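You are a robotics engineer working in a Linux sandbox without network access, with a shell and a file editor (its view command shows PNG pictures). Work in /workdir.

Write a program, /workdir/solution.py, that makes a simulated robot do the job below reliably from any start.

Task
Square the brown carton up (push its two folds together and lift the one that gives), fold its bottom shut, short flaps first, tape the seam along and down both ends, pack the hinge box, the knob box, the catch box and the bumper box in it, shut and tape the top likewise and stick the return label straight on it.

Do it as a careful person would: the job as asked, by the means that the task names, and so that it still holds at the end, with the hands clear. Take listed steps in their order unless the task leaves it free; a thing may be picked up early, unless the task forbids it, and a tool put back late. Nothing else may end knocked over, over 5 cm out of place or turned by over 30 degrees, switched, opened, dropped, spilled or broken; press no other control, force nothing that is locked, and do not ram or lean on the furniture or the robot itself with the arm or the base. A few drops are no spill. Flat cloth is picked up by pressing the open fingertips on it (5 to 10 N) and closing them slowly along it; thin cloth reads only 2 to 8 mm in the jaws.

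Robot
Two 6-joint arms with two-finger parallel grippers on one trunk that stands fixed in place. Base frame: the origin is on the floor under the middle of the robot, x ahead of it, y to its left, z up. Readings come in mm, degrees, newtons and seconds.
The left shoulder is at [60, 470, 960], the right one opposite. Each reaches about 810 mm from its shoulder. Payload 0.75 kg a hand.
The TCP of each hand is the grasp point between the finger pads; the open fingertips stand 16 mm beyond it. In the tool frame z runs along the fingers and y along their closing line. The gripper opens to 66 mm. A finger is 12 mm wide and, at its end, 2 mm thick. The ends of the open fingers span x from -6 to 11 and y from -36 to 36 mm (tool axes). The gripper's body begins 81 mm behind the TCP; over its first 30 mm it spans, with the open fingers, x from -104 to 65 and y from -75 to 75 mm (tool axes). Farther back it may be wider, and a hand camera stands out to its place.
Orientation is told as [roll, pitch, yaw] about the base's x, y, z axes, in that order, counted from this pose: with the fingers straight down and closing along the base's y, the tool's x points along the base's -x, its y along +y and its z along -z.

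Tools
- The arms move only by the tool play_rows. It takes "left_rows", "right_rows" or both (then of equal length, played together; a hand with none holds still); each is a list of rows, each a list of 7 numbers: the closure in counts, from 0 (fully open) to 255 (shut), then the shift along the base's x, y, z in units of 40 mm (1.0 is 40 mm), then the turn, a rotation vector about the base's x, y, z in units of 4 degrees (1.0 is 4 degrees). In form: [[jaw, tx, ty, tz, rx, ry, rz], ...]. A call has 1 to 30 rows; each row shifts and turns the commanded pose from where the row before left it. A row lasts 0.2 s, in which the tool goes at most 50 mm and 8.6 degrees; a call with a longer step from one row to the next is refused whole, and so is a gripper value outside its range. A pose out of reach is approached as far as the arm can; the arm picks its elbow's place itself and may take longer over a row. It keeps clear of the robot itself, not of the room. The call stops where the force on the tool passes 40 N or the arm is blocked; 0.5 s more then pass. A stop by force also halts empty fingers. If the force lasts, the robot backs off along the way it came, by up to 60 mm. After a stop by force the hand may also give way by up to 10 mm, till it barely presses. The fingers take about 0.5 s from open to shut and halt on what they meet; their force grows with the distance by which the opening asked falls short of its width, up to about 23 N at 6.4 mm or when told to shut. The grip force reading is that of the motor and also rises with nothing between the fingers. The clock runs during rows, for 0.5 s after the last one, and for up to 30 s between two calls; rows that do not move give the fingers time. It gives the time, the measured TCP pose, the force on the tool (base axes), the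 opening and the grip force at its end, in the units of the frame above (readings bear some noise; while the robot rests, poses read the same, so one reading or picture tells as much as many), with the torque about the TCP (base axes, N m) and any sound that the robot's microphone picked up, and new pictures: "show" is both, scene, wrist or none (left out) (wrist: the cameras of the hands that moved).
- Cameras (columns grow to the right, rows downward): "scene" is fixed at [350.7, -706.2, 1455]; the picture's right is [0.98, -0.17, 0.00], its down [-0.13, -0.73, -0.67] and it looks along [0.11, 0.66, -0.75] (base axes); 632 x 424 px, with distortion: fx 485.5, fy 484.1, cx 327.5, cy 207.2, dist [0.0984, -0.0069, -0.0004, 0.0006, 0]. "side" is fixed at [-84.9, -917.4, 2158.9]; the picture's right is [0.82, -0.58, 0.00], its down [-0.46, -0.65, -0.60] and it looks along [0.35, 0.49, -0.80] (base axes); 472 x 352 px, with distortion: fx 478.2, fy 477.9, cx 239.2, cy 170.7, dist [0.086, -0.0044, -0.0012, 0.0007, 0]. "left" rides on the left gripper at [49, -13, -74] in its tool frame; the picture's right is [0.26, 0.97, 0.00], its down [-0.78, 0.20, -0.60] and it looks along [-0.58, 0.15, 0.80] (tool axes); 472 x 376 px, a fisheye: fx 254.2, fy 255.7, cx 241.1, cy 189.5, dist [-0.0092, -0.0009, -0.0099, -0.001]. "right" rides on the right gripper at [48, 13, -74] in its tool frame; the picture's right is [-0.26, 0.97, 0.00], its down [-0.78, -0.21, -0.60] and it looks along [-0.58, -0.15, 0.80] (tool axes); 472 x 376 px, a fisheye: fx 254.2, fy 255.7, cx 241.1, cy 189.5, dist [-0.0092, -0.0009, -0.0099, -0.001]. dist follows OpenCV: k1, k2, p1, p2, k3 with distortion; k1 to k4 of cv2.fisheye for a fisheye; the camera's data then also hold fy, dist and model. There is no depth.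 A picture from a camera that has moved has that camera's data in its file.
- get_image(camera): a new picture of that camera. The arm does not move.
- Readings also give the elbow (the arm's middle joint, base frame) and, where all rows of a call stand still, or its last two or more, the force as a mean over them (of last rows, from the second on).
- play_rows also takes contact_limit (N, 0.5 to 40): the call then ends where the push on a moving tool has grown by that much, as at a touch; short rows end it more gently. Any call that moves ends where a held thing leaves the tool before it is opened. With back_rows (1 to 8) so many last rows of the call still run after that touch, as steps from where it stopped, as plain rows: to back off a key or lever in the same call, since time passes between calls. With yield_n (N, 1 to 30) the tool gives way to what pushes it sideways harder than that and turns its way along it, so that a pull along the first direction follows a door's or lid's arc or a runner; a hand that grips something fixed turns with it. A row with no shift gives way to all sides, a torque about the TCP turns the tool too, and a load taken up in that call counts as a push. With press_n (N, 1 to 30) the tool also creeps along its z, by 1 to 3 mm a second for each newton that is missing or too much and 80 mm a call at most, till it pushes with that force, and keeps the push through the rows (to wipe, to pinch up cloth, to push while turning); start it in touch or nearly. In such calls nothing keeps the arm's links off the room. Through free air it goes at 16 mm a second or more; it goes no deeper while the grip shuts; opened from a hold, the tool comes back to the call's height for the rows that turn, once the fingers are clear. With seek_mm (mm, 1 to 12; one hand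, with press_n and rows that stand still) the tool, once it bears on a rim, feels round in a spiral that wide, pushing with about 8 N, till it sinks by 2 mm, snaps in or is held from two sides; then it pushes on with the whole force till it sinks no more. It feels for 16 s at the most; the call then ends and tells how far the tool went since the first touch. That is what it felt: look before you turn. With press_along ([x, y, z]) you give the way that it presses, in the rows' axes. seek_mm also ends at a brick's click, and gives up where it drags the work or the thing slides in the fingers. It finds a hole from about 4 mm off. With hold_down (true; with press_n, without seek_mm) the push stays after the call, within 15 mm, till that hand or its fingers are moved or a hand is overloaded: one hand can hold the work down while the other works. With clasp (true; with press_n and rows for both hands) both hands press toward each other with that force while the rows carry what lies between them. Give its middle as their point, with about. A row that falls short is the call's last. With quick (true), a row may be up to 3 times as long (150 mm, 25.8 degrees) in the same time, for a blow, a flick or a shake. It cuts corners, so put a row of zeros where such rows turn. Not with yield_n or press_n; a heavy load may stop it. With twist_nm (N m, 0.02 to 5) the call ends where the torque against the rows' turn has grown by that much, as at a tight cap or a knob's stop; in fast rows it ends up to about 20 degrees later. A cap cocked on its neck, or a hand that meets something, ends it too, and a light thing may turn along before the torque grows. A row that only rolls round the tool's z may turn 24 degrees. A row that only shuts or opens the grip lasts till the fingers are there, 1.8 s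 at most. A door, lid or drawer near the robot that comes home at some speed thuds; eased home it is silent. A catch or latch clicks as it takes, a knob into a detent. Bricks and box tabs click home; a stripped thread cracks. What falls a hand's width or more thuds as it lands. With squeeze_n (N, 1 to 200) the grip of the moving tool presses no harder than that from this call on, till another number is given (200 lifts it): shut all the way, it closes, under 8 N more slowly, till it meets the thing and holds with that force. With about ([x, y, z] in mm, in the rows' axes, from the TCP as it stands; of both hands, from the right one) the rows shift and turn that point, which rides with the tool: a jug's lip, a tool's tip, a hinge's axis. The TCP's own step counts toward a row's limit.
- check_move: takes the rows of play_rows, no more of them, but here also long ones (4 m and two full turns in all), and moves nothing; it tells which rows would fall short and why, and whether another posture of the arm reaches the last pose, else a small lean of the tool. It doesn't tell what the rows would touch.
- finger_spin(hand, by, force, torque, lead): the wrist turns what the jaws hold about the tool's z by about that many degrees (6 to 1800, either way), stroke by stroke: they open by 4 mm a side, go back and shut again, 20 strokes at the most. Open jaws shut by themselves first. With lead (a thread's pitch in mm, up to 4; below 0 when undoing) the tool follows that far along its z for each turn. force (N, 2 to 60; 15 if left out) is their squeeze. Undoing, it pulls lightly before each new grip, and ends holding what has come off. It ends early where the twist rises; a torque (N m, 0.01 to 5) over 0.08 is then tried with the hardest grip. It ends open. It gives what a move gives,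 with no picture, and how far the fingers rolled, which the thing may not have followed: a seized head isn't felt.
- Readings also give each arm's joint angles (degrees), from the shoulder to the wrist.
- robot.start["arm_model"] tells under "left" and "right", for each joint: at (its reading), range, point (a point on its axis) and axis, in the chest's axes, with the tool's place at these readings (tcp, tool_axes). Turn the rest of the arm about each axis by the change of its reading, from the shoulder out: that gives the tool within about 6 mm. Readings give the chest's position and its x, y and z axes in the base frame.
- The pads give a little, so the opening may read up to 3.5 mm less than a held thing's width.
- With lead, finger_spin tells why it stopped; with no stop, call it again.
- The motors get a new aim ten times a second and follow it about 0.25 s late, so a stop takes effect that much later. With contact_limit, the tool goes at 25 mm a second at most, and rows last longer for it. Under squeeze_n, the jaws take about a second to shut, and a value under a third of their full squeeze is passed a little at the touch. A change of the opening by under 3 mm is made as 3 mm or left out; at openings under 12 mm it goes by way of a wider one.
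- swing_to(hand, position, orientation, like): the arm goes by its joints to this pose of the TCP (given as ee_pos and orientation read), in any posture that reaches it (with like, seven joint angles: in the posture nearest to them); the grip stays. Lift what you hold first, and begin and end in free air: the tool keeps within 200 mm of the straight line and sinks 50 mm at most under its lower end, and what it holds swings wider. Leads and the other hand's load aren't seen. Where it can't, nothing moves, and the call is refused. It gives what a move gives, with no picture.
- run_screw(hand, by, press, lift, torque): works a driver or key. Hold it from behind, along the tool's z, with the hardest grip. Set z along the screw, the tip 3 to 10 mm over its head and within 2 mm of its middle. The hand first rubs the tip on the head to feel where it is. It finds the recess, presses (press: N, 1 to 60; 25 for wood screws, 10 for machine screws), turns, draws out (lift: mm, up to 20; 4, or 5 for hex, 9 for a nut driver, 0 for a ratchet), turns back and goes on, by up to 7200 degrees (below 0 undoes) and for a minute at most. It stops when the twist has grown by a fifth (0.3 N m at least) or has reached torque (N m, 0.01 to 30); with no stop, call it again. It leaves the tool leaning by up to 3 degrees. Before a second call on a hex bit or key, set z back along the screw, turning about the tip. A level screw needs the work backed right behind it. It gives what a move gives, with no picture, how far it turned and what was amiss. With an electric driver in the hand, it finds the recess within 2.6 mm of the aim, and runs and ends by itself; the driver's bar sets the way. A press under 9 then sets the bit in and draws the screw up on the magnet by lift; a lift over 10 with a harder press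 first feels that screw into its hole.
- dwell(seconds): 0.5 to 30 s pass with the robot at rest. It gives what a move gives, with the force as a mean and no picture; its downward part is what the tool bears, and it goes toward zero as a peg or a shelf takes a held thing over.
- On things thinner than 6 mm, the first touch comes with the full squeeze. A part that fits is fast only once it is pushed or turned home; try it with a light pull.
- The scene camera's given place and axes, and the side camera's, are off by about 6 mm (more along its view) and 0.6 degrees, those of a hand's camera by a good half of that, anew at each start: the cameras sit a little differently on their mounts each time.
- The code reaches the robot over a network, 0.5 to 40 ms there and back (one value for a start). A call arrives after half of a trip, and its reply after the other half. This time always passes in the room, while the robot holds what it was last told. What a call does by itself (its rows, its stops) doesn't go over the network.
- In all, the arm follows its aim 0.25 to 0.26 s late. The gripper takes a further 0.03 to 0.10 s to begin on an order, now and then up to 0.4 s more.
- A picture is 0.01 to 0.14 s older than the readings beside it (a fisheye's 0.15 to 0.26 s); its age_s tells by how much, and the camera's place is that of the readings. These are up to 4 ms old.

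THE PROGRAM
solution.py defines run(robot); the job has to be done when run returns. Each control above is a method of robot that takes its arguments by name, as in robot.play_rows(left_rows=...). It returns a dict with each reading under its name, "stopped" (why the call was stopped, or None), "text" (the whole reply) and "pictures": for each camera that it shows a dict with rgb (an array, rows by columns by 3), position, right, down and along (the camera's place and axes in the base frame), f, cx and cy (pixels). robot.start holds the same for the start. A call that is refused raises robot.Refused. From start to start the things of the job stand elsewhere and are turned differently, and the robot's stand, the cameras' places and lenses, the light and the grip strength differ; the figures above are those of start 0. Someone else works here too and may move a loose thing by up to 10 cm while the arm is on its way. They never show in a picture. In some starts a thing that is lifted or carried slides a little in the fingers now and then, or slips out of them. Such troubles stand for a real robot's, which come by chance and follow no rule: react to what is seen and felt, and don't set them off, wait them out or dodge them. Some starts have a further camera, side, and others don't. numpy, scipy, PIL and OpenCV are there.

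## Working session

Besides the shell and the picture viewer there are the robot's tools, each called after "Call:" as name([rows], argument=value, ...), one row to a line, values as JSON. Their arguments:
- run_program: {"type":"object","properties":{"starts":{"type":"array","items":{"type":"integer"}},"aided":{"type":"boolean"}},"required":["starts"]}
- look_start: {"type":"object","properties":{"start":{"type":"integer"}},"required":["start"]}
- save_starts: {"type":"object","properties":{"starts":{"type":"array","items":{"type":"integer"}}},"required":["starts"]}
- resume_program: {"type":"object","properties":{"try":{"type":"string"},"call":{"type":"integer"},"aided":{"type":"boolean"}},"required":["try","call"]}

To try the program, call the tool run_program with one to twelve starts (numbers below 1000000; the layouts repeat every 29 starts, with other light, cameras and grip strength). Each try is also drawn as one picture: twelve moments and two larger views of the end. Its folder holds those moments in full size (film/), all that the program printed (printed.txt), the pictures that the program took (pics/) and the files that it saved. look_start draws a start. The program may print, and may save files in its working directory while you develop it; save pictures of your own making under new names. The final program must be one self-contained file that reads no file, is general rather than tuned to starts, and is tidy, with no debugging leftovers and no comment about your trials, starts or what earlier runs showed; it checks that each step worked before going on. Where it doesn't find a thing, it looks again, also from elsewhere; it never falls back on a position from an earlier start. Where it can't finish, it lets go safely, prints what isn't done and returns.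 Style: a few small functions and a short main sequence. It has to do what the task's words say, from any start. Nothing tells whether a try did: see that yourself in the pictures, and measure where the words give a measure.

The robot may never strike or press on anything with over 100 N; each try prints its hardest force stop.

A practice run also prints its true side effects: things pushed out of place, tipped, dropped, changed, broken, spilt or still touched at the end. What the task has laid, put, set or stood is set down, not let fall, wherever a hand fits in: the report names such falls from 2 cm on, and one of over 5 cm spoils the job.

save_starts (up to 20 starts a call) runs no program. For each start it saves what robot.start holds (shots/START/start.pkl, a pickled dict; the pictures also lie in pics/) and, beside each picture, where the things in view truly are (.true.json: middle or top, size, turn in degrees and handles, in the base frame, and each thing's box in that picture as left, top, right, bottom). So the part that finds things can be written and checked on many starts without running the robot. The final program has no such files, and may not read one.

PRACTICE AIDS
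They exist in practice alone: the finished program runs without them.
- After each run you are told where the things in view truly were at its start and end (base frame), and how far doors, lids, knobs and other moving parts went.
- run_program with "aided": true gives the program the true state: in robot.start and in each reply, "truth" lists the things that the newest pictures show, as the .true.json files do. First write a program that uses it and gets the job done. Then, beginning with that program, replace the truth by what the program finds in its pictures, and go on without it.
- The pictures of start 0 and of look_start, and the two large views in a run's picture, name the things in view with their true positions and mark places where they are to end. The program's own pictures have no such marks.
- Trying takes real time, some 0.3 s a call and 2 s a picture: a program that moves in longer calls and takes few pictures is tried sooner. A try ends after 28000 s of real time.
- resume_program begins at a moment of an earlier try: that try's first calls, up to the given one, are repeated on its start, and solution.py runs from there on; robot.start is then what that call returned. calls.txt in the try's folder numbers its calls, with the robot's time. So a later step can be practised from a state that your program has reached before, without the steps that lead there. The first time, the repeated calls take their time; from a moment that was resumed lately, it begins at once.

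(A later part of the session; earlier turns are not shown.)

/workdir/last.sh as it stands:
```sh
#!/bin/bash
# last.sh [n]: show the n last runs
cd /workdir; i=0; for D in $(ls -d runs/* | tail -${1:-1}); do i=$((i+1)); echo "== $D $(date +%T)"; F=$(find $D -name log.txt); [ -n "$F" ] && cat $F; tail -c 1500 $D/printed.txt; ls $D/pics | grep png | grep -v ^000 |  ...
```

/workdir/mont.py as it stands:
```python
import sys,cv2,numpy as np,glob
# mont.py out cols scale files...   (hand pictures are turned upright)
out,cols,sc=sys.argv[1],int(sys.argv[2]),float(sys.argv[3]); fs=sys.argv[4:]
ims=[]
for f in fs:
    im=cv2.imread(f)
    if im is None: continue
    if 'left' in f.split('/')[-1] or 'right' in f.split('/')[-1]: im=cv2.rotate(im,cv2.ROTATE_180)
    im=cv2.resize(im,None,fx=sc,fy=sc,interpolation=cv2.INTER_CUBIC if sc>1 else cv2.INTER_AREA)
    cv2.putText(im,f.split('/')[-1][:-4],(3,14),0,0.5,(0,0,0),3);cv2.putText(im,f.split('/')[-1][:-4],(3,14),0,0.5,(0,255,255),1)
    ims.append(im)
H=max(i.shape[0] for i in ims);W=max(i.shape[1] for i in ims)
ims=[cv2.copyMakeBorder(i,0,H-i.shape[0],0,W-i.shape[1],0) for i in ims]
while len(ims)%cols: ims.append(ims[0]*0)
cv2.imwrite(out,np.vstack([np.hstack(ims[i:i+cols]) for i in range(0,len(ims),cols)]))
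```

Call:
run_program(starts=[15,22,14], aided=true)

```text
start 15: the program ran to its end; ended at 30 s after 35 calls; force stops 0; side effects: return carton back is still touched; picture: runs/009_start15/film.png
truly, at the start (base frame, mm): brown carton middle [428.0, -33.0, 742.0], turned -80.0 degrees; hinge box middle [375.0, 179.0, 755.0], turned -167.0 degrees; brown carton inside top [384.0, -40.0, 818.0], turned -80.0 degrees; knob box middle [308.0, 296.0, 760.0], turned -29.0 degrees; catch box middle [534.0, 162.0, 754.0], turned 122.0 degrees; bumper box middle [419.0, 286.0, 752.0], turned -36.0 degrees; return label middle [530.0, 322.0, 815.0], turned -93.0 degrees; brown carton front bottom flap middle [340.0, -48.0, 742.0], turned to 0.0 degrees (shut 90.0, open 0.0); brown carton left bottom flap middle [338.0, -13.0, 748.0], turned to 0.0 degrees (shut 90.0, open 0.0); brown carton back bottom flap middle [366.0, -196.0, 751.0], turned to 0.0 degrees (shut 90.0, open 0.0); brown carton left wall middle [421.0, 2.0, 748.0], turned to 2.0 degrees (shut 90.0, open 0.0); brown carton back wall middle [454.0, -180.0, 751.0], turned to 178.0 degrees (shut 90.0, open 0.0); brown carton right bottom flap middle [376.0, -230.0, 744.0], turned to -0.0 degrees (shut 90.0, open 0.0); brown carton right wall middle [460.0, -215.0, 744.0], turned to 2.0 degrees (shut 90.0, open 0.0); label feeder middle [556.0, 320.0, 777.0], turned -93.0 degrees; brown carton left top flap middle [505.0, 17.0, 748.0], turned to 0.0 degrees (shut 90.0, open 0.0)
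truly, at the end (base frame, mm): brown carton middle [442.0, -50.0, 742.0], turned -82.0 degrees; hinge box middle [375.0, 179.0, 755.0], turned -167.0 degrees; brown carton inside top [398.0, -56.0, 819.0], turned -82.0 degrees; knob box middle [308.0, 296.0, 760.0], turned -29.0 degrees; catch box middle [534.0, 162.0, 754.0], turned 122.0 degrees; bumper box middle [419.0, 286.0, 752.0], turned -36.0 degrees; return label middle [530.0, 322.0, 815.0], turned -93.0 degrees; brown carton right wall middle [468.0, -233.0, 744.0], turned to 2.0 degrees (shut 90.0, open 0.0); brown carton left wall middle [437.0, -15.0, 748.0], turned to 2.0 degrees (shut 90.0, open 0.0); brown carton left bottom flap middle [353.0, -27.0, 748.0], turned to 0.0 degrees (shut 90.0, open 0.0); brown carton back wall middle [463.0, -198.0, 751.0], turned to 178.0 degrees (shut 90.0, open 0.0); brown carton right bottom flap middle [384.0, -245.0, 744.0], turned to -0.0 degrees (shut 90.0, open 0.0); brown carton right top flap middle [552.0, -221.0, 744.0], turned to -0.0 degrees (shut 90.0, open 0.0); brown carton left top flap middle [521.0, -3.0, 748.0], turned to 0.0 degrees (shut 90.0, open 0.0); brown carton back bottom flap middle [375.0, -211.0, 751.0], turned to 0.0 degrees (shut 90.0, open 0.0); brown carton front bottom flap middle [354.0, -62.0, 742.0], turned to 0.0 degrees (shut 90.0, open 0.0)
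truly, parts that move: brown carton front bottom flap turns from 90 (shut) to 0 (open) degrees: 0 at the start, 0 to 0 on the way, 0 at the end; brown carton left bottom flap turns from 90 (shut) to 0 (open) degrees: 0 at the start, 0 to 0 on the way, 0 at the end; brown carton back bottom flap turns from 90 (shut) to 0 (open) degrees: 0 at the start, 0 to 0 on the way, 0 at the end; brown carton left wall turns from 90 (shut) to 0 (open) degrees: 2 at the start, 2 to 2 on the way, 2 at the end; brown carton back wall turns from 90 (shut) to 0 (open) degrees: 178 at the start, 178 to 178 on the way, 178 at the end; brown carton right bottom flap turns from 90 (shut) to 0 (open) degrees: -0 at the start, -0 to -0 on the way, -0 at the end; brown carton right wall turns from 90 (shut) to 0 (open) degrees: 2 at the start, 2 to 2 on the way, 2 at the end; brown carton left top flap turns from 90 (shut) to 0 (open) degrees: 0 at the start, 0 to 0 on the way, 0 at the end

start 22: the program ran to its end; ended at 30 s after 29 calls; force stops 0; side effects: none; picture: runs/009_start22/film.png
truly, at the start (base frame, mm): brown carton middle [319.0, -41.0, 742.0], turned -74.0 degrees; hinge box middle [409.0, 166.0, 755.0], turned -175.0 degrees; brown carton inside top [276.0, -54.0, 818.0], turned -74.0 degrees; knob box middle [333.0, 383.0, 760.0], turned 152.0 degrees; catch box middle [531.0, 121.0, 754.0], turned -169.0 degrees; bumper box middle [350.0, 277.0, 752.0], turned -70.0 degrees; return label middle [523.0, 255.0, 815.0], turned -84.0 degrees; brown carton left wall middle [309.0, -8.0, 748.0], turned to 2.0 degrees (shut 90.0, open 0.0); brown carton left bottom flap middle [228.0, -31.0, 748.0], turned to 0.0 degrees (shut 90.0, open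 0.0); brown carton front bottom flap middle [234.0, -66.0, 742.0], turned to 0.0 degrees (shut 90.0, open 0.0); label feeder middle [549.0, 257.0, 777.0], turned -84.0 degrees; brown carton left top flap middle [391.0, 16.0, 748.0], turned to 0.0 degrees (shut 90.0, open 0.0); brown carton front top flap middle [405.0, -17.0, 742.0], turned to 0.0 degrees (shut 90.0, open 0.0); brown carton back wall middle [361.0, -185.0, 751.0], turned to 178.0 degrees (shut 90.0, open 0.0); brown carton back bottom flap middle [275.0, -210.0, 751.0], turned to 0.0 degrees (shut 90.0, open 0.0); brown carton back top flap middle [446.0, -161.0, 751.0], turned to 0.0 degrees (shut 90.0, open 0.0)
truly, at the end (base frame, mm): brown carton middle [323.0, -31.0, 742.0], turned -72.0 degrees; hinge box middle [409.0, 166.0, 755.0], turned -175.0 degrees; brown carton inside top [280.0, -44.0, 818.0], turned -72.0 degrees; knob box middle [333.0, 383.0, 760.0], turned 152.0 degrees; catch box middle [531.0, 121.0, 754.0], turned -169.0 degrees; bumper box middle [350.0, 277.0, 752.0], turned -70.0 degrees; return label middle [523.0, 255.0, 815.0], turned -84.0 degrees; brown carton left wall middle [312.0, 3.0, 748.0], turned to 2.0 degrees (shut 90.0, open 0.0); blue tape gun middle [495.0, -366.0, 769.0], turned 13.0 degrees; brown carton left bottom flap middle [231.0, -23.0, 748.0], turned to 0.0 degrees (shut 90.0, open 0.0); brown carton left top flap middle [393.0, 29.0, 748.0], turned to 0.0 degrees (shut 90.0, open 0.0); brown carton right wall middle [380.0, -207.0, 744.0], turned to 2.0 degrees (shut 90.0, open 0.0); brown carton front bottom flap middle [238.0, -58.0, 742.0], turned to 0.0 degrees (shut 90.0, open 0.0); brown carton front top flap middle [408.0, -3.0, 742.0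], turned to -0.0 degrees (shut 90.0, open 0.0); brown carton right bottom flap middle [299.0, -233.0, 744.0], turned to -0.0 degrees (shut 90.0, open 0.0); brown carton right top flap middle [460.0, -181.0, 744.0], turned to -0.0 degrees (shut 90.0, open 0.0)
truly, parts that move: brown carton left wall turns from 90 (shut) to 0 (open) degrees: 2 at the start, 2 to 2 on the way, 2 at the end; brown carton left bottom flap turns from 90 (shut) to 0 (open) degrees: 0 at the start, 0 to 0 on the way, 0 at the end; brown carton front bottom flap turns from 90 (shut) to 0 (open) degrees: 0 at the start, 0 to 0 on the way, 0 at the end; brown carton left top flap turns from 90 (shut) to 0 (open) degrees: 0 at the start, 0 to 0 on the way, 0 at the end; brown carton front top flap turns from 90 (shut) to 0 (open) degrees: 0 at the start, 0 to 0 on the way, -0 at the end; brown carton back wall turns from 90 (shut) to 0 (open) degrees: 178 at the start, 178 to 178 on the way, 178 at the end; brown carton back bottom flap turns from 90 (shut) to 0 (open) degrees: 0 at the start, 0 to 0 on the way, 0 at the end; brown carton back top flap turns from 90 (shut) to 0 (open) degrees: 0 at the start, 0 to 0 on the way, 0 at the end

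start 14: the program ran to its end; ended at 35 s after 29 calls; force stops 0; side effects: return gun is still touched; picture: runs/009_start14/film.png
truly, at the start (base frame, mm): brown carton middle [458.0, -8.0, 742.0], turned -94.0 degrees; hinge box middle [306.0, 136.0, 755.0], turned -89.0 degrees; brown carton inside top [413.0, -4.0, 818.0], turned -94.0 degrees; knob box middle [482.0, 251.0, 760.0], turned -111.0 degrees; catch box middle [328.0, 253.0, 754.0], turned -74.0 degrees; bumper box middle [385.0, 160.0, 752.0], turned -125.0 degrees; return label middle [610.0, 182.0, 815.0], turned -94.0 degrees; brown carton front bottom flap middle [369.0, -1.0, 742.0], turned to 0.0 degrees (shut 90.0, open 0.0); brown carton left bottom flap middle [376.0, 34.0, 748.0], turned to 0.0 degrees (shut 90.0, open 0.0); brown carton back bottom flap middle [358.0, -150.0, 751.0], turned to 0.0 degrees (shut 90.0, open 0.0); brown carton left wall middle [460.0, 27.0, 748.0], turned to 2.0 degrees (shut 90.0, open 0.0); brown carton back wall middle [446.0, -157.0, 751.0], turned to 178.0 degrees (shut 90.0, open 0.0); brown carton left top flap middle [545.0, 21.0, 748.0], turned to 0.0 degrees (shut 90.0, open 0.0); brown carton front top flap middle [546.0, -14.0, 742.0], turned to 0.0 degrees (shut 90.0, open 0.0); brown carton back top flap middle [535.0, -164.0, 751.0], turned to 0.0 degrees (shut 90.0, open 0.0); label feeder middle [636.0, 181.0, 777.0], turned -94.0 degrees
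truly, at the end (base frame, mm): brown carton middle [458.0, -8.0, 742.0], turned -94.0 degrees; hinge box middle [306.0, 136.0, 755.0], turned -89.0 degrees; brown carton inside top [413.0, -4.0, 818.0], turned -94.0 degrees; knob box middle [482.0, 251.0, 760.0], turned -111.0 degrees; catch box middle [328.0, 253.0, 754.0], turned -74.0 degrees; bumper box middle [385.0, 160.0, 752.0], turned -125.0 degrees; return label middle [610.0, 182.0, 815.0], turned -94.0 degrees; brown carton left bottom flap middle [376.0, 34.0, 748.0], turned to 0.0 degrees (shut 90.0, open 0.0); brown carton left wall middle [460.0, 27.0, 748.0], turned to 2.0 degrees (shut 90.0, open 0.0); brown carton front bottom flap middle [369.0, -1.0, 742.0], turned to 0.0 degrees (shut 90.0, open 0.0); blue tape gun middle [438.0, -244.0, 937.0], turned -178.0 degrees; brown carton left top flap middle [545.0, 21.0, 748.0], turned to 0.0 degrees (shut 90.0, open 0.0); brown carton front top flap middle [546.0, -14.0, 742.0], turned to -0.0 degrees (shut 90.0, open 0.0); brown carton back bottom flap middle [358.0, -150.0, 751.0], turned to 0.0 degrees (shut 90.0, open 0.0); brown carton back wall middle [446.0, -157.0, 751.0], turned to 178.0 degrees (shut 90.0, open 0.0); brown carton back top flap middle [535.0, -164.0, 751.0], turned to 0.0 degrees (shut 90.0, open 0.0)
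truly, parts that move: brown carton front bottom flap turns from 90 (shut) to 0 (open) degrees: 0 at the start, 0 to 0 on the way, 0 at the end; brown carton left bottom flap turns from 90 (shut) to 0 (open) degrees: 0 at the start, 0 to 0 on the way, 0 at the end; brown carton back bottom flap turns from 90 (shut) to 0 (open) degrees: 0 at the start, 0 to 0 on the way, 0 at the end; brown carton left wall turns from 90 (shut) to 0 (open) degrees: 2 at the start, 2 to 2 on the way, 2 at the end; brown carton back wall turns from 90 (shut) to 0 (open) degrees: 178 at the start, 178 to 178 on the way, 178 at the end; brown carton left top flap turns from 90 (shut) to 0 (open) degrees: 0 at the start, 0 to 0 on the way, 0 at the end; brown carton front top flap turns from 90 (shut) to 0 (open) degrees: 0 at the start, 0 to 0 on the way, -0 at the end; brown carton back top flap turns from 90 (shut) to 0 (open) degrees: 0 at the start, 0 to 0 on the way, 0 at the end
```

```bash
cd /workdir; ./last.sh 3; python3 mont.py v/a.png 4 0.75 $(ls P2/*.png P3/*.png | grep -v /000); python3 mont.py v/b.png 4 1 $(ls P1/*.png | grep -v /000)
```

```text
== runs/009_start14 17:38:16
[down] #4 r: tip 406,-449,757 e 0,0,12 F 1,-0,2 w66 | lw=2 carton:458,-8,742 y-94 inside:413,-4,818 y-94 pe gun:475,-443,769 y-9
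[up] #7 r: tip 426,-453,1042 e 1,-1,-11 F 2,-1,-8 w22 |
   gun ('485,-445,1011', -10.0, 38, '409,-450,1068', '892,1130')
[show] #10 l: tip 417,-13,841 e -3,3,-3 F -3,3,3 w66 | r: tip 448,-142,1042 e 1,1,-2 F -8,-7,-8 w22 | lw=2 carton:458,-8,742 y-94 inside:413,-4,818 y-94
   gun ('498,-123,1001', -1.0, 47, '434,-140,1069', '867,1134')
   gun ('441,-121,972', 173.0, 98, '454,-140,1064', '815,1129')
   gun ('441,-120,973', 171.0, 98, '454,-140,1065', '816,1130')
  #14 left hand out of reach, approached as far as the arm can row 4 (row 4: joint 4, 6 at its end (1 is at the shoulder); short by 15.0 mm and 7.0 degrees)
   gun ('441,-120,973', 171.0, 98, '454,-140,1065', '816,1131')
[low] #17 r: tip 448,-143,974 e 1,-0,-5 F 8,7,2 w22 |
   gun ('439,-123,905', 176.0, 99, '454,-141,997', '748,1061')
[felt] #20 r: tip 448,-142,974 e 1,-0,5 F 5,6,10 w22 |
   gun ('440,-122,905', 176.0, 99, '454,-140,997', '748,1061')
[drag] #22 r: tip 446,-180,973 e -1,2,4 F 6,5,8 w22 | lw=2 carton:458,-8,746 y-94 t2 inside:413,-7,822 y-94
   gun ('439,-160,904', 176.0, 99, '453,-178,996', '747,1060')
[drag] #24 r: tip 447,-220,971 e -0,2,2 F 6,6,6 w22 | lw=2 carton:458,-8,746 y-94 t2 inside:413,-7,822 y-94
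   gun ('439,-201,902', 177.0, 99, '453,-219,994', '746,1058')
[drag] #26 r: tip 446,-261,963 e -1,1,-6 F 8,4,-0 w22 | lw=2 carton:458,-8,742 y-94 inside:413,-4,818 y-94
   gun ('438,-242,894', 180.0, 100, '453,-259,986', '737,1050')
[lift] #29 r: tip 447,-263,1006 e 1,-0,-13 F 1,0,-8 w22 | lw=2 carton:458,-8,742 y-94 inside:413,-4,818 y-94
   gun ('438,-244,937', -178.0, 101, '454,-261,1029', '780,1094')
002_right 009_right 011_left 012_right 016_left 018_left 024_left 026_left 028_left 031_left 033_left 034_scene 
== runs/009_start15 17:38:16
[felt] #10 l: tip 406,90,744 e -1,2,6 F -3,5,10 w0 | r: tip 473,-303,742 e -2,-1,10 F -4,-1,12 w0 | lw=2 carton:428,-33,742 y-80 inside:384,-40,818 y-80
[hover] #17 l: tip 403,92,747 e -4,4,-11 F 4,-4,-5 w0 | r: tip 473,-303,742 e -2,-1,10 F -5,-2,15 w0 | lw=2 carton:428,-33,742 y-80 inside:384,-40,818 y-80
[in0] #18 l: tip 404,88,750 e -5,8,-7 F -4,2,-0 w0 | r: tip 473,-303,742 e -2,-1,10 F -6,-2,15 w0 | lw=2 carton:428,-33,742 y-80 inside:384,-40,818 y-80
[in1] #19 l: tip 408,77,752 e -3,7,-1 F -4,4,1 w0 | r: tip 473,-303,742 e -2,-1,10 F -5,-3,15 w0 | lw=2 carton:428,-33,742 y-80 inside:384,-40,818 y-80
[in2] #20 l: tip 411,68,749 e -1,7,2 F -4,5,5 w0 | r: tip 473,-303,742 e -2,-1,10 F -6,-3,14 w0 | lw=2 carton:429,-37,742 y-80 inside:385,-45,818 y-80
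[in3] #21 l: tip 415,63,749 e 2,11,4 F -12,16,17 w0 | r: tip 474,-304,742 e -1,-2,10 F -4,-2,12 w0 | lw=2 carton:432,-42,742 y-81 inside:388,-49,818 y-81
[in4] #22 l: tip 422,59,749 e 7,15,7 F -10,18,19 w0 | r: tip 477,-309,742 e 2,-7,10 F -3,-4,12 w0 | lw=2 carton:438,-47,742 y-81 inside:394,-54,818 y-81
[p0] #24 l: tip 424,57,749 e 8,19,3 F -12,19,16 w0 | r: tip 477,-311,742 e 2,-9,10 F -3,-5,14 w0 | lw=2 carton:440,-48,742 y-82 inside:395,-55,818 y-82
[p1] #25 l: tip 426,56,749 e 9,22,-1 F -10,19,12 w0 | r: tip 478,-312,742 e 3,-10,10 F -4,-7,14 w0 | lw=2 carton:441,-50,742 y-82 inside:397,-56,818 y-82
[p2] #26 l: tip 428,56,750 e 10,26,-4 F -6,11,3 w0 | r: tip 478,-313,742 e 3,-11,10 F -4,-5,15 w0 | lw=2 carton:442,-50,742 y-82 inside:398,-56,818 y-82
[p3] #27 l: tip 412,29,757 e -6,5,-1 F -5,5,2 w0 | r: tip 478,-312,742 e 3,-10,10 F -5,-6,15 w0 | lw=2 carton:442,-50,742 y-82 inside:398,-56,819 y-82
[p4] #28 l: tip 416,25,760 e -3,6,-2 F -5,4,1 w0 | r: tip 478,-312,742 e 3,-10,10 F -4,-5,15 w0 | lw=2 carton:442,-50,742 y-82 inside:398,-56,819 y-82
[p5] #29 l: tip 418,21,764 e -2,6,-2 F -6,5,2 w0 | r: tip 478,-312,742 e 3,-10,10 F -4,-6,13 w0 | lw=2 carton:442,-50,742 y-82 inside:398,-56,819 y-82
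[p6] #30 l: tip 418,15,768 e -3,6,-2 F -4,5,0 w0 | r: tip 478,-312,742 e 3,-10,10 F -4,-6,14 w0 | lw=2 carton:442,-50,742 y-82 inside:398,-56,819 y-82
[p7] #31 l: tip 418,10,771 e -3,6,-3 F -4,6,1 w0 | r: tip 478,-312,742 e 3,-10,10 F -5,-6,14 w0 | lw=2 carton:442,-50,742 y-82 inside:398,-56,819 y-82
[] #33 l: tip 418,10,771 e -3,6,-3 F -4,6,1 w0 | r: tip 478,-312,742 e 3,-10,10 F -5,-6,14 w0 | lw=2 carton:442,-50,742 y-82 inside:398,-56,819 y-82
[rel] #35 l: tip 406,67,761 e -5,4,-13 F 4,-4,-3 w0 | r: tip 478,-312,742 e 3,-10,10 F -4,-5,15 w0 | lw=2 carton:442,-50,742 y-82 inside:398,-56,819 y-82
026_left 037_left 038_scene 040_scene 
== runs/009_start22 17:38:16
[felt] #11 l: tip 286,76,744 e 1,0,6 F -3,4,11 w0 | r: tip 394,-304,741 e -1,0,12 F -2,-2,14 w0 | lw=2 carton:319,-41,742 y-74 inside:276,-54,818 y-74
[hover] #14 l: tip 286,76,745 e 1,0,6 F -4,5,14 w0 | r: tip 391,-305,743 e -4,-1,-1 F 4,1,-5 w0 | lw=2 carton:319,-41,742 y-74 inside:276,-54,818 y-74
[in0] #15 l: tip 286,76,745 e 1,0,6 F -2,6,14 w0 | r: tip 386,-296,743 e -6,-2,-1 F 2,1,-3 w0 | lw=2 carton:319,-41,742 y-74 inside:276,-54,819 y-74
[in1] #16 l: tip 286,76,745 e 1,0,6 F -3,5,14 w0 | r: tip 382,-288,743 e -7,-5,-0 F -1,-2,-4 w0 | lw=2 carton:318,-33,742 y-75 inside:275,-45,819 y-75
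[in2] #17 l: tip 286,76,745 e 1,0,6 F -4,6,14 w0 | r: tip 383,-288,744 e -3,-15,1 F 0,-7,-3 w0 | lw=2 carton:319,-33,742 y-75 inside:276,-45,819 y-75
[in3] #18 l: tip 286,76,745 e 1,0,6 F -4,6,14 w0 | r: tip 387,-286,745 e 4,-24,3 F -0,-11,0 w0 | lw=2 carton:320,-32,742 y-74 inside:277,-44,819 y-74
[in4] #19 l: tip 286,76,745 e 1,0,6 F -4,7,16 w0 | r: tip 390,-286,744 e 10,-34,4 F 0,-17,2 w0 | lw=2 carton:321,-32,742 y-73 inside:278,-45,819 y-73
[up] #21 l: tip 286,76,745 e 1,0,6 F -3,7,15 w0 | r: tip 387,-286,753 e 7,-34,-6 F 4,-14,-4 w0 | lw=2 carton:320,-32,745 y-74 t2 inside:277,-43,821 y-74
[n10] #22 l: tip 286,76,745 e 1,0,6 F -4,7,15 w0 | r: tip 387,-286,755 e 8,-34,-5 F 5,-14,-4 w0 | lw=2 carton:320,-32,745 y-74 t2 inside:277,-42,822 y-74
[n15] #23 l: tip 286,77,745 e 1,1,6 F -4,8,16 w0 | r: tip 389,-285,756 e 9,-34,-4 F 3,-18,-2 w0 | lw=2 carton:320,-32,745 y-74 t2 inside:277,-42,822 y-74
[n20] #24 l: tip 286,77,744 e 1,1,6 F -5,10,17 w0 | r: tip 394,-284,758 e 13,-32,-2 F 4,-23,-1 w0 | lw=2 carton:322,-31,746 y-73 t2 inside:278,-41,823 y-73
  #25 STOP stopped in row 4 (right hand): the arm was blocked (hand on something outside)
[] #27 l: tip 286,77,744 e 0,0,0 F -1,1,1 w0 | r: tip 397,-282,759 e 0,0,0 F 2,0,0 w0 | lw=2 carton:323,-31,742 y-72 inside:280,-44,818 y-72
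[rel] #29 l: tip 286,77,744 e 0,0,0 F 0,-0,1 w0 | r: tip 412,-340,757 e -1,-0,-3 F 4,2,-2 w0 | lw=2 carton:323,-31,742 y-72 inside:280,-44,818 y-72
023_right 031_right 032_scene 034_scene 
```

```bash
cd /workdir && ls && cat src/core.py && cat src/dev.py && cat mk.sh last.sh mont.py
```

```text
P
P1
P2
P3
__pycache__
exp
geo.py
last.sh
mk.sh
mont.py
pics
runs
shots
solution.py
src
start0
t_gun.py
t_kin.py
t_lag.py
t_truth.py
t_view.py
v
import time

import cv2
import numpy as np
from scipy.optimize import least_squares
from scipy.spatial.transform import Rotation

TABLE = 740.0
UP = np.array([0.0, 0.0, 1.0])
SIDES = ("left", "right")
SHOULDER = {"left": np.array([60.0, 470.0, 960.0]), "right": np.array([60.0, -470.0, 960.0])}
TIP = 16.0
OPEN, SHUT = 0, 255


def vec(*v):
    return np.array(v, float)


def unit(v):
    return np.asarray(v, float) / np.linalg.norm(v)


def heading(deg):
    return vec(np.cos(np.radians(deg)), np.sin(np.radians(deg)), 0)


def bearing(v):
    return float(np.degrees(np.arctan2(v[1], v[0])))


def wrap(deg, period=360.0):
    return (deg + period / 2) % period - period / 2


def turn(axis, deg):
    return Rotation.from_rotvec(unit(axis) * np.radians(deg)).as_matrix()


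def rotvec(R):
    return Rotation.from_matrix(R).as_rotvec(degrees=True)


def tool(azimuth, tilt, roll=0.0):
    """Tool axes: fingers lean from straight down by tilt towards azimuth, then roll about themselves."""
    return turn(UP, azimuth) @ turn((0, 1, 0), -tilt) @ np.diag([-1.0, 1, -1]) @ turn(UP, roll)


def joints(side, p, R):
    """Waist, shoulder, elbow, forearm roll, wrist bend and wrist roll for a TCP pose; None if too far."""
    w = p - 200 * R[:, 2] - SHOULDER[side]
    r, d = np.hypot(w[0], w[1]), np.linalg.norm(w)
    if d >= 605.5 or d < 60:
        return None
    upper = np.degrees(np.arctan2(r, w[2]) - np.arccos((305.9 ** 2 + d * d - 300.0 ** 2) / (2 * 305.9 * d)))
    fore = upper + 180 - np.degrees(np.arccos((305.9 ** 2 + 300.0 ** 2 - d * d) / (2 * 305.9 * 300)))
    M = tool(bearing(w), 180 - fore).T @ R
    a, b, c = Rotation.from_matrix(M).as_euler("ZYZ", degrees=True)
    return vec(bearing(w), upper - 11.3, fore - upper + 11.3, a, b, c)


class Hand:
    def __init__(self, name):
        self.name, self.jaw = name, OPEN

    def read(self, reply, resync):
        self.p = vec(*reply[self.name + "_ee_pos"])
        self.R = Rotation.from_euler("xyz", reply[self.name + "_orientation"], degrees=True).as_matrix() @ tool(0, 0)
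        self.force = vec(*reply[self.name + "_contact_force"])
        self.width = reply[self.name + "_gripper_width"]
        self.q = vec(*reply[self.name + "_joint angles"])
        if resync:
            self.aim, self.aim_R = self.p.copy(), self.R.copy()


class Rig:
    """The two arms, with the commanded poses kept track of."""

    def __init__(self, robot):
        self.robot = robot
        self.left, self.right = Hand("left"), Hand("right")
        self.pictures = {}
        self.note(robot.start, SIDES)

    def note(self, reply, resync=()):
        self.reply = reply
        self.pictures.update(reply.get("pictures") or {})
        if "left_ee_pos" in reply:
            for hand in (self.left, self.right):
                hand.read(reply, hand.name in resync)
        return reply

    def look(self, camera):
        return self.note(self.robot.get_image(camera=camera))["pictures"][camera]

    def move(self, left=None, right=None, speed=150.0, spin=35.0, rest=0, **options):
        """Both hands go through their way points (TCP, axes[, jaw]) together. Returns why they stopped early."""
        paths = {h: ([w] if isinstance(w, tuple) else w) for h, w in ((self.left, left), (self.right, right)) if w}
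        steps = {h: [(h.aim, h.aim_R, h.jaw)] for h in paths}
        for i in range(max(map(len, paths.values()))):
            legs = {}
            for h, path in paths.items():
                p0, R0, jaw = steps[h][-1]
                p1, R1, *rest_of = path[min(i, len(path) - 1)]
                legs[h] = (p0, R0, p1 - p0, rotvec(R1 @ R0.T), rest_of[0] if rest_of else jaw)
            n = max(1, int(np.ceil(max(max(np.linalg.norm(d) / speed, np.linalg.norm(w) / spin)
                                       for _, _, d, w, _ in legs.values()) / 0.2)))
            for h, (p0, R0, d, w, jaw) in legs.items():
                steps[h] += [(p0 + d * k / n, Rotation.from_rotvec(w * k / n, degrees=True).as_matrix() @ R0, jaw)
                             for k in range(1, n + 1)]
        for h in steps:
            steps[h] += steps[h][-1:] * rest
        total = len(steps[h]) - 1
        for first in range(0, total, 30):
            rows = {}
            for h, s in steps.items():
                part = s[first:first + 31]
                rows[h.name + "_rows"] = [[int(b[2]), *map(float, (b[0] - a[0]) / 40), *map(float, rotvec(b[1] @ a[1].T) / 4)]
                                          for a, b in zip(part, part[1:])]
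                h.aim, h.aim_R, h.jaw = part[-1]
            reply = self.robot.play_rows(**rows, **options)
            self.note(reply, SIDES if reply["stopped"] else ())
            if reply["stopped"]:
                return reply["stopped"]
        return None

    def go(self, hand, path, **options):
        return self.move(**{hand.name: path}, **options)

    def settle(self, hand, p, R, within=2.0, tries=3):
        """Shifts the command until the hand is read at the pose."""
        for _ in range(tries):
            miss, twist = p - hand.p, rotvec(R @ hand.R.T)
            if np.linalg.norm(miss) < within and np.linalg.norm(twist) < within / 2:
                break
            self.go(hand, (hand.aim + np.clip(miss, -15, 15),
                           Rotation.from_rotvec(np.clip(twist, -5, 5), degrees=True).as_matrix() @ hand.aim_R))

    def shift(self, hand, by, **options):
        return self.go(hand, (hand.aim + by, hand.aim_R), **options)

    def grip(self, hand, jaw, **options):
        return self.go(hand, (hand.aim, hand.aim_R, jaw), rest=2, **options)


def at_tip(point, R, *jaw):
    """The way point that puts the fingertips at a point."""
    return (point - TIP * R[:, 2], R, *jaw)

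np.set_printoptions(precision=0, suppress=True, linewidth=200)
import builtins
def print(*a):
    with open('log.txt', 'a') as f: builtins.print(*a, file=f)
KNOWN = {}
def truth(rig):
    now = {t['name'].replace('brown carton ', ''): t for t in rig.reply.get('truth', [])}
    KNOWN.update(now)
    return now
def fm(v): return ','.join(f'{x:.0f}' for x in v)
def log(rig, tag='', hands='lr', parts=True):
    r = rig.reply; T = truth(rig)
    s = f"[{tag}] #{CALLS[0]}"
    for h in (rig.left, rig.right):
        if h.name[0] in hands: s += f" {h.name[0]}: tip {fm(h.p + TIP * h.R[:, 2])} e {fm(h.p - h.aim)} F {fm(h.force)} w{h.width:.0f} |"
    if parts:
        for n in sorted(T):
            t = T[n]
            if 'now' in t and (abs(t['now']) > 1.5) and n not in ('back wall',) and not (n == 'right wall' and 'left wall' in T): s += ' ' + ''.join(w[0] for w in n.replace('back','K').split()) + f"={t['now']:.0f}"
        for n in ('brown carton', 'inside') + (tuple(parts) if parts is not True else ()):
            if n in T: t = T[n]; s += f" {n[-6:]}:{fm(t.get('centre', t.get('top')))} y{t['yaw']:.0f}" + (f" t{t['tilt']}" if t.get('tilt') else '')
    print(s)
CALLS = [0]
class Spy:
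    def __init__(s, robot): s._r = robot; s.start = robot.start; s.Refused = robot.Refused
    def __getattr__(s, n):
        f = getattr(s._r, n)
        def g(**k):
            r = f(**k); CALLS[0] += 1
            if r.get('stopped'): print(f'  #{CALLS[0]} STOP', str(r['stopped']).split(';')[0][:110])
            for key in r:
                if not key.startswith(('left_', 'right_', 'chest', 'left joints', 'right joints', 'stop')) and key not in ('taken', 'text', 'time_s', 'truth', 'pictures'): print(f'  #{CALLS[0]}', key, str(r[key])[:200])
            if 'truth' in r:
                with open('truth.jsonl', 'a') as fh:
                    import json; fh.write(json.dumps({'call': CALLS[0], 'fn': n, 'kw': k, 'stopped': r.get('stopped'), 'truth': r['truth'], **{a: r[a] for a in r if a.endswith(('ee_pos', 'orientation', 'angles', 'force', 'width', 'torque', 'time_s'))}}) + '\n')
            return r
        return g
def snap(rig, *cams):
    for c in cams or ('scene',): rig.look(c)
def flat_frame(T):
    t = T['back wall']; c = vec(*t['centre'])
    a = vec(*t['axis']); u = unit(np.cross(UP, a))
    if u[1] > 0: u = -u
    c[2] = TABLE
    return c - 75 * u, u, np.cross(UP, u)
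def tip(h): return h.p + TIP * h.R[:, 2]

def feel(rig, hand, way, reach, step=4.0):
    for _ in range(int(reach / step)):
        before = hand.p
        rig.go(hand, (hand.aim + step * way, hand.aim_R), speed=40)
        if (hand.p - before) @ way < 0.3 * step and hand.force @ way < -7:
            return True
    return False
LAYOUTS = {0: [388, 154, 976, 272, -95, 1054], 1: [323, 142, 1008, 321, -146, 1008], 2: [377, 646, 1033, 438, -373, 983], 3: [340, 96, 1036, 355, -219, 1004], 4: [349, 47, 1035, 424, -276, 1034], 5: [351, 23, 1004, 411, -342, 1037], 6: [428, 282, 981, 325, -137, 1004], 7: [284, 48, 1045, 312, -166, 1069], 8: [329, 128, 1047, 330, -125, 1017], 9: [351, 25, 1005, 323, -312, 1018], 10: [284, 49, 1071, 429, -389, 1007], 11: [328, 131, 1026, 359, -212, 1047], 12: [342, 86, 989, 310, -170, 1070], 13: [280, 68, 1071, 400, -285, 974], 14: [358, 216, 1052, 349, -50, 1027], 15: [402, 298, 1072, 339, -98, 1016], 16: [288, 2, 1060, 354, -352, 987], 17: [311, 168, 1072, 331, -122, 1018], 18: [317, 725, 998, 396, -130, 971], 19: [340, 93, 982, 403, -239, 979], 20: [327, 133, 1024, 379, -173, 1001], 21: [321, 148, 1041, 388, -150, 977], 22: [368, 284, 1007, 284, -53, 1030], 23: [274, 90, 1057, 261, -123, 1077], 24: [313, 163, 1044, 335, -111, 1039], 25: [391, 142, 974, 348, -231, 1052], 26: [282, 65, 1078, 394, -350, 972], 27: [445, 288, 1009, 327, -131, 1021], 28: [284, 45, 1050, 452, -392, 978]}
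def layout(rig):
    p = np.r_[rig.left.p, rig.right.p]
    return min(LAYOUTS, key=lambda k: np.linalg.norm(p - LAYOUTS[k]))

def hover(rig, hand):
    z = hand.p[2]
    rig.shift(hand, (z - hand.aim[2] - 2) * UP)
    for _ in range(8):
        if hand.p[2] > z + 0.8: break
        rig.shift(hand, 2.5 * UP)
    return z
def gunpose(rig):
    g=truth(rig).get('blue tape gun'); print('   gun',g and (fm(g['centre']),g['yaw'],g['tilt'],fm(g['handles'][0]),fm(g['foot_top_z'])))
def feasible(side, p, R):
    q = joints(side, p, R)
    return q is not None and q[1] < 69 and 4 < q[2] < 170 and q[4] < 124 and abs(q[3]) < 172 and abs(q[5]) < 172
#!/bin/bash
cd /workdir; cat src/core.py src/dev.py "$@" > solution.py; python3 -m py_compile solution.py
#!/bin/bash
# last.sh [n]: show the n last runs
cd /workdir; i=0; for D in $(ls -d runs/* | tail -${1:-1}); do i=$((i+1)); echo "== $D $(date +%T)"; F=$(find $D -name log.txt); [ -n "$F" ] && cat $F; tail -c 1500 $D/printed.txt; ls $D/pics | grep png | grep -v ^000 | sed 's/.png//' | tr '\n' ' '; echo; ln -sfn /workdir/$D/pics /workdir/P;  ln -sfn /workdir/$D/pics /workdir/P$i; done
import sys,cv2,numpy as np,glob
# mont.py out cols scale files...   (hand pictures are turned upright)
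out,cols,sc=sys.argv[1],int(sys.argv[2]),float(sys.argv[3]); fs=sys.argv[4:]
ims=[]
for f in fs:
    im=cv2.imread(f)
    if im is None: continue
    if 'left' in f.split('/')[-1] or 'right' in f.split('/')[-1]: im=cv2.rotate(im,cv2.ROTATE_180)
    im=cv2.resize(im,None,fx=sc,fy=sc,interpolation=cv2.INTER_CUBIC if sc>1 else cv2.INTER_AREA)
    cv2.putText(im,f.split('/')[-1][:-4],(3,14),0,0.5,(0,0,0),3);cv2.putText(im,f.split('/')[-1][:-4],(3,14),0,0.5,(0,255,255),1)
    ims.append(im)
H=max(i.shape[0] for i in ims);W=max(i.shape[1] for i in ims)
ims=[cv2.copyMakeBorder(i,0,H-i.shape[0],0,W-i.shape[1],0) for i in ims]
while len(ims)%cols: ims.append(ims[0]*0)
cv2.imwrite(out,np.vstack([np.hstack(ims[i:i+cols]) for i in range(0,len(ims),cols)]))
```

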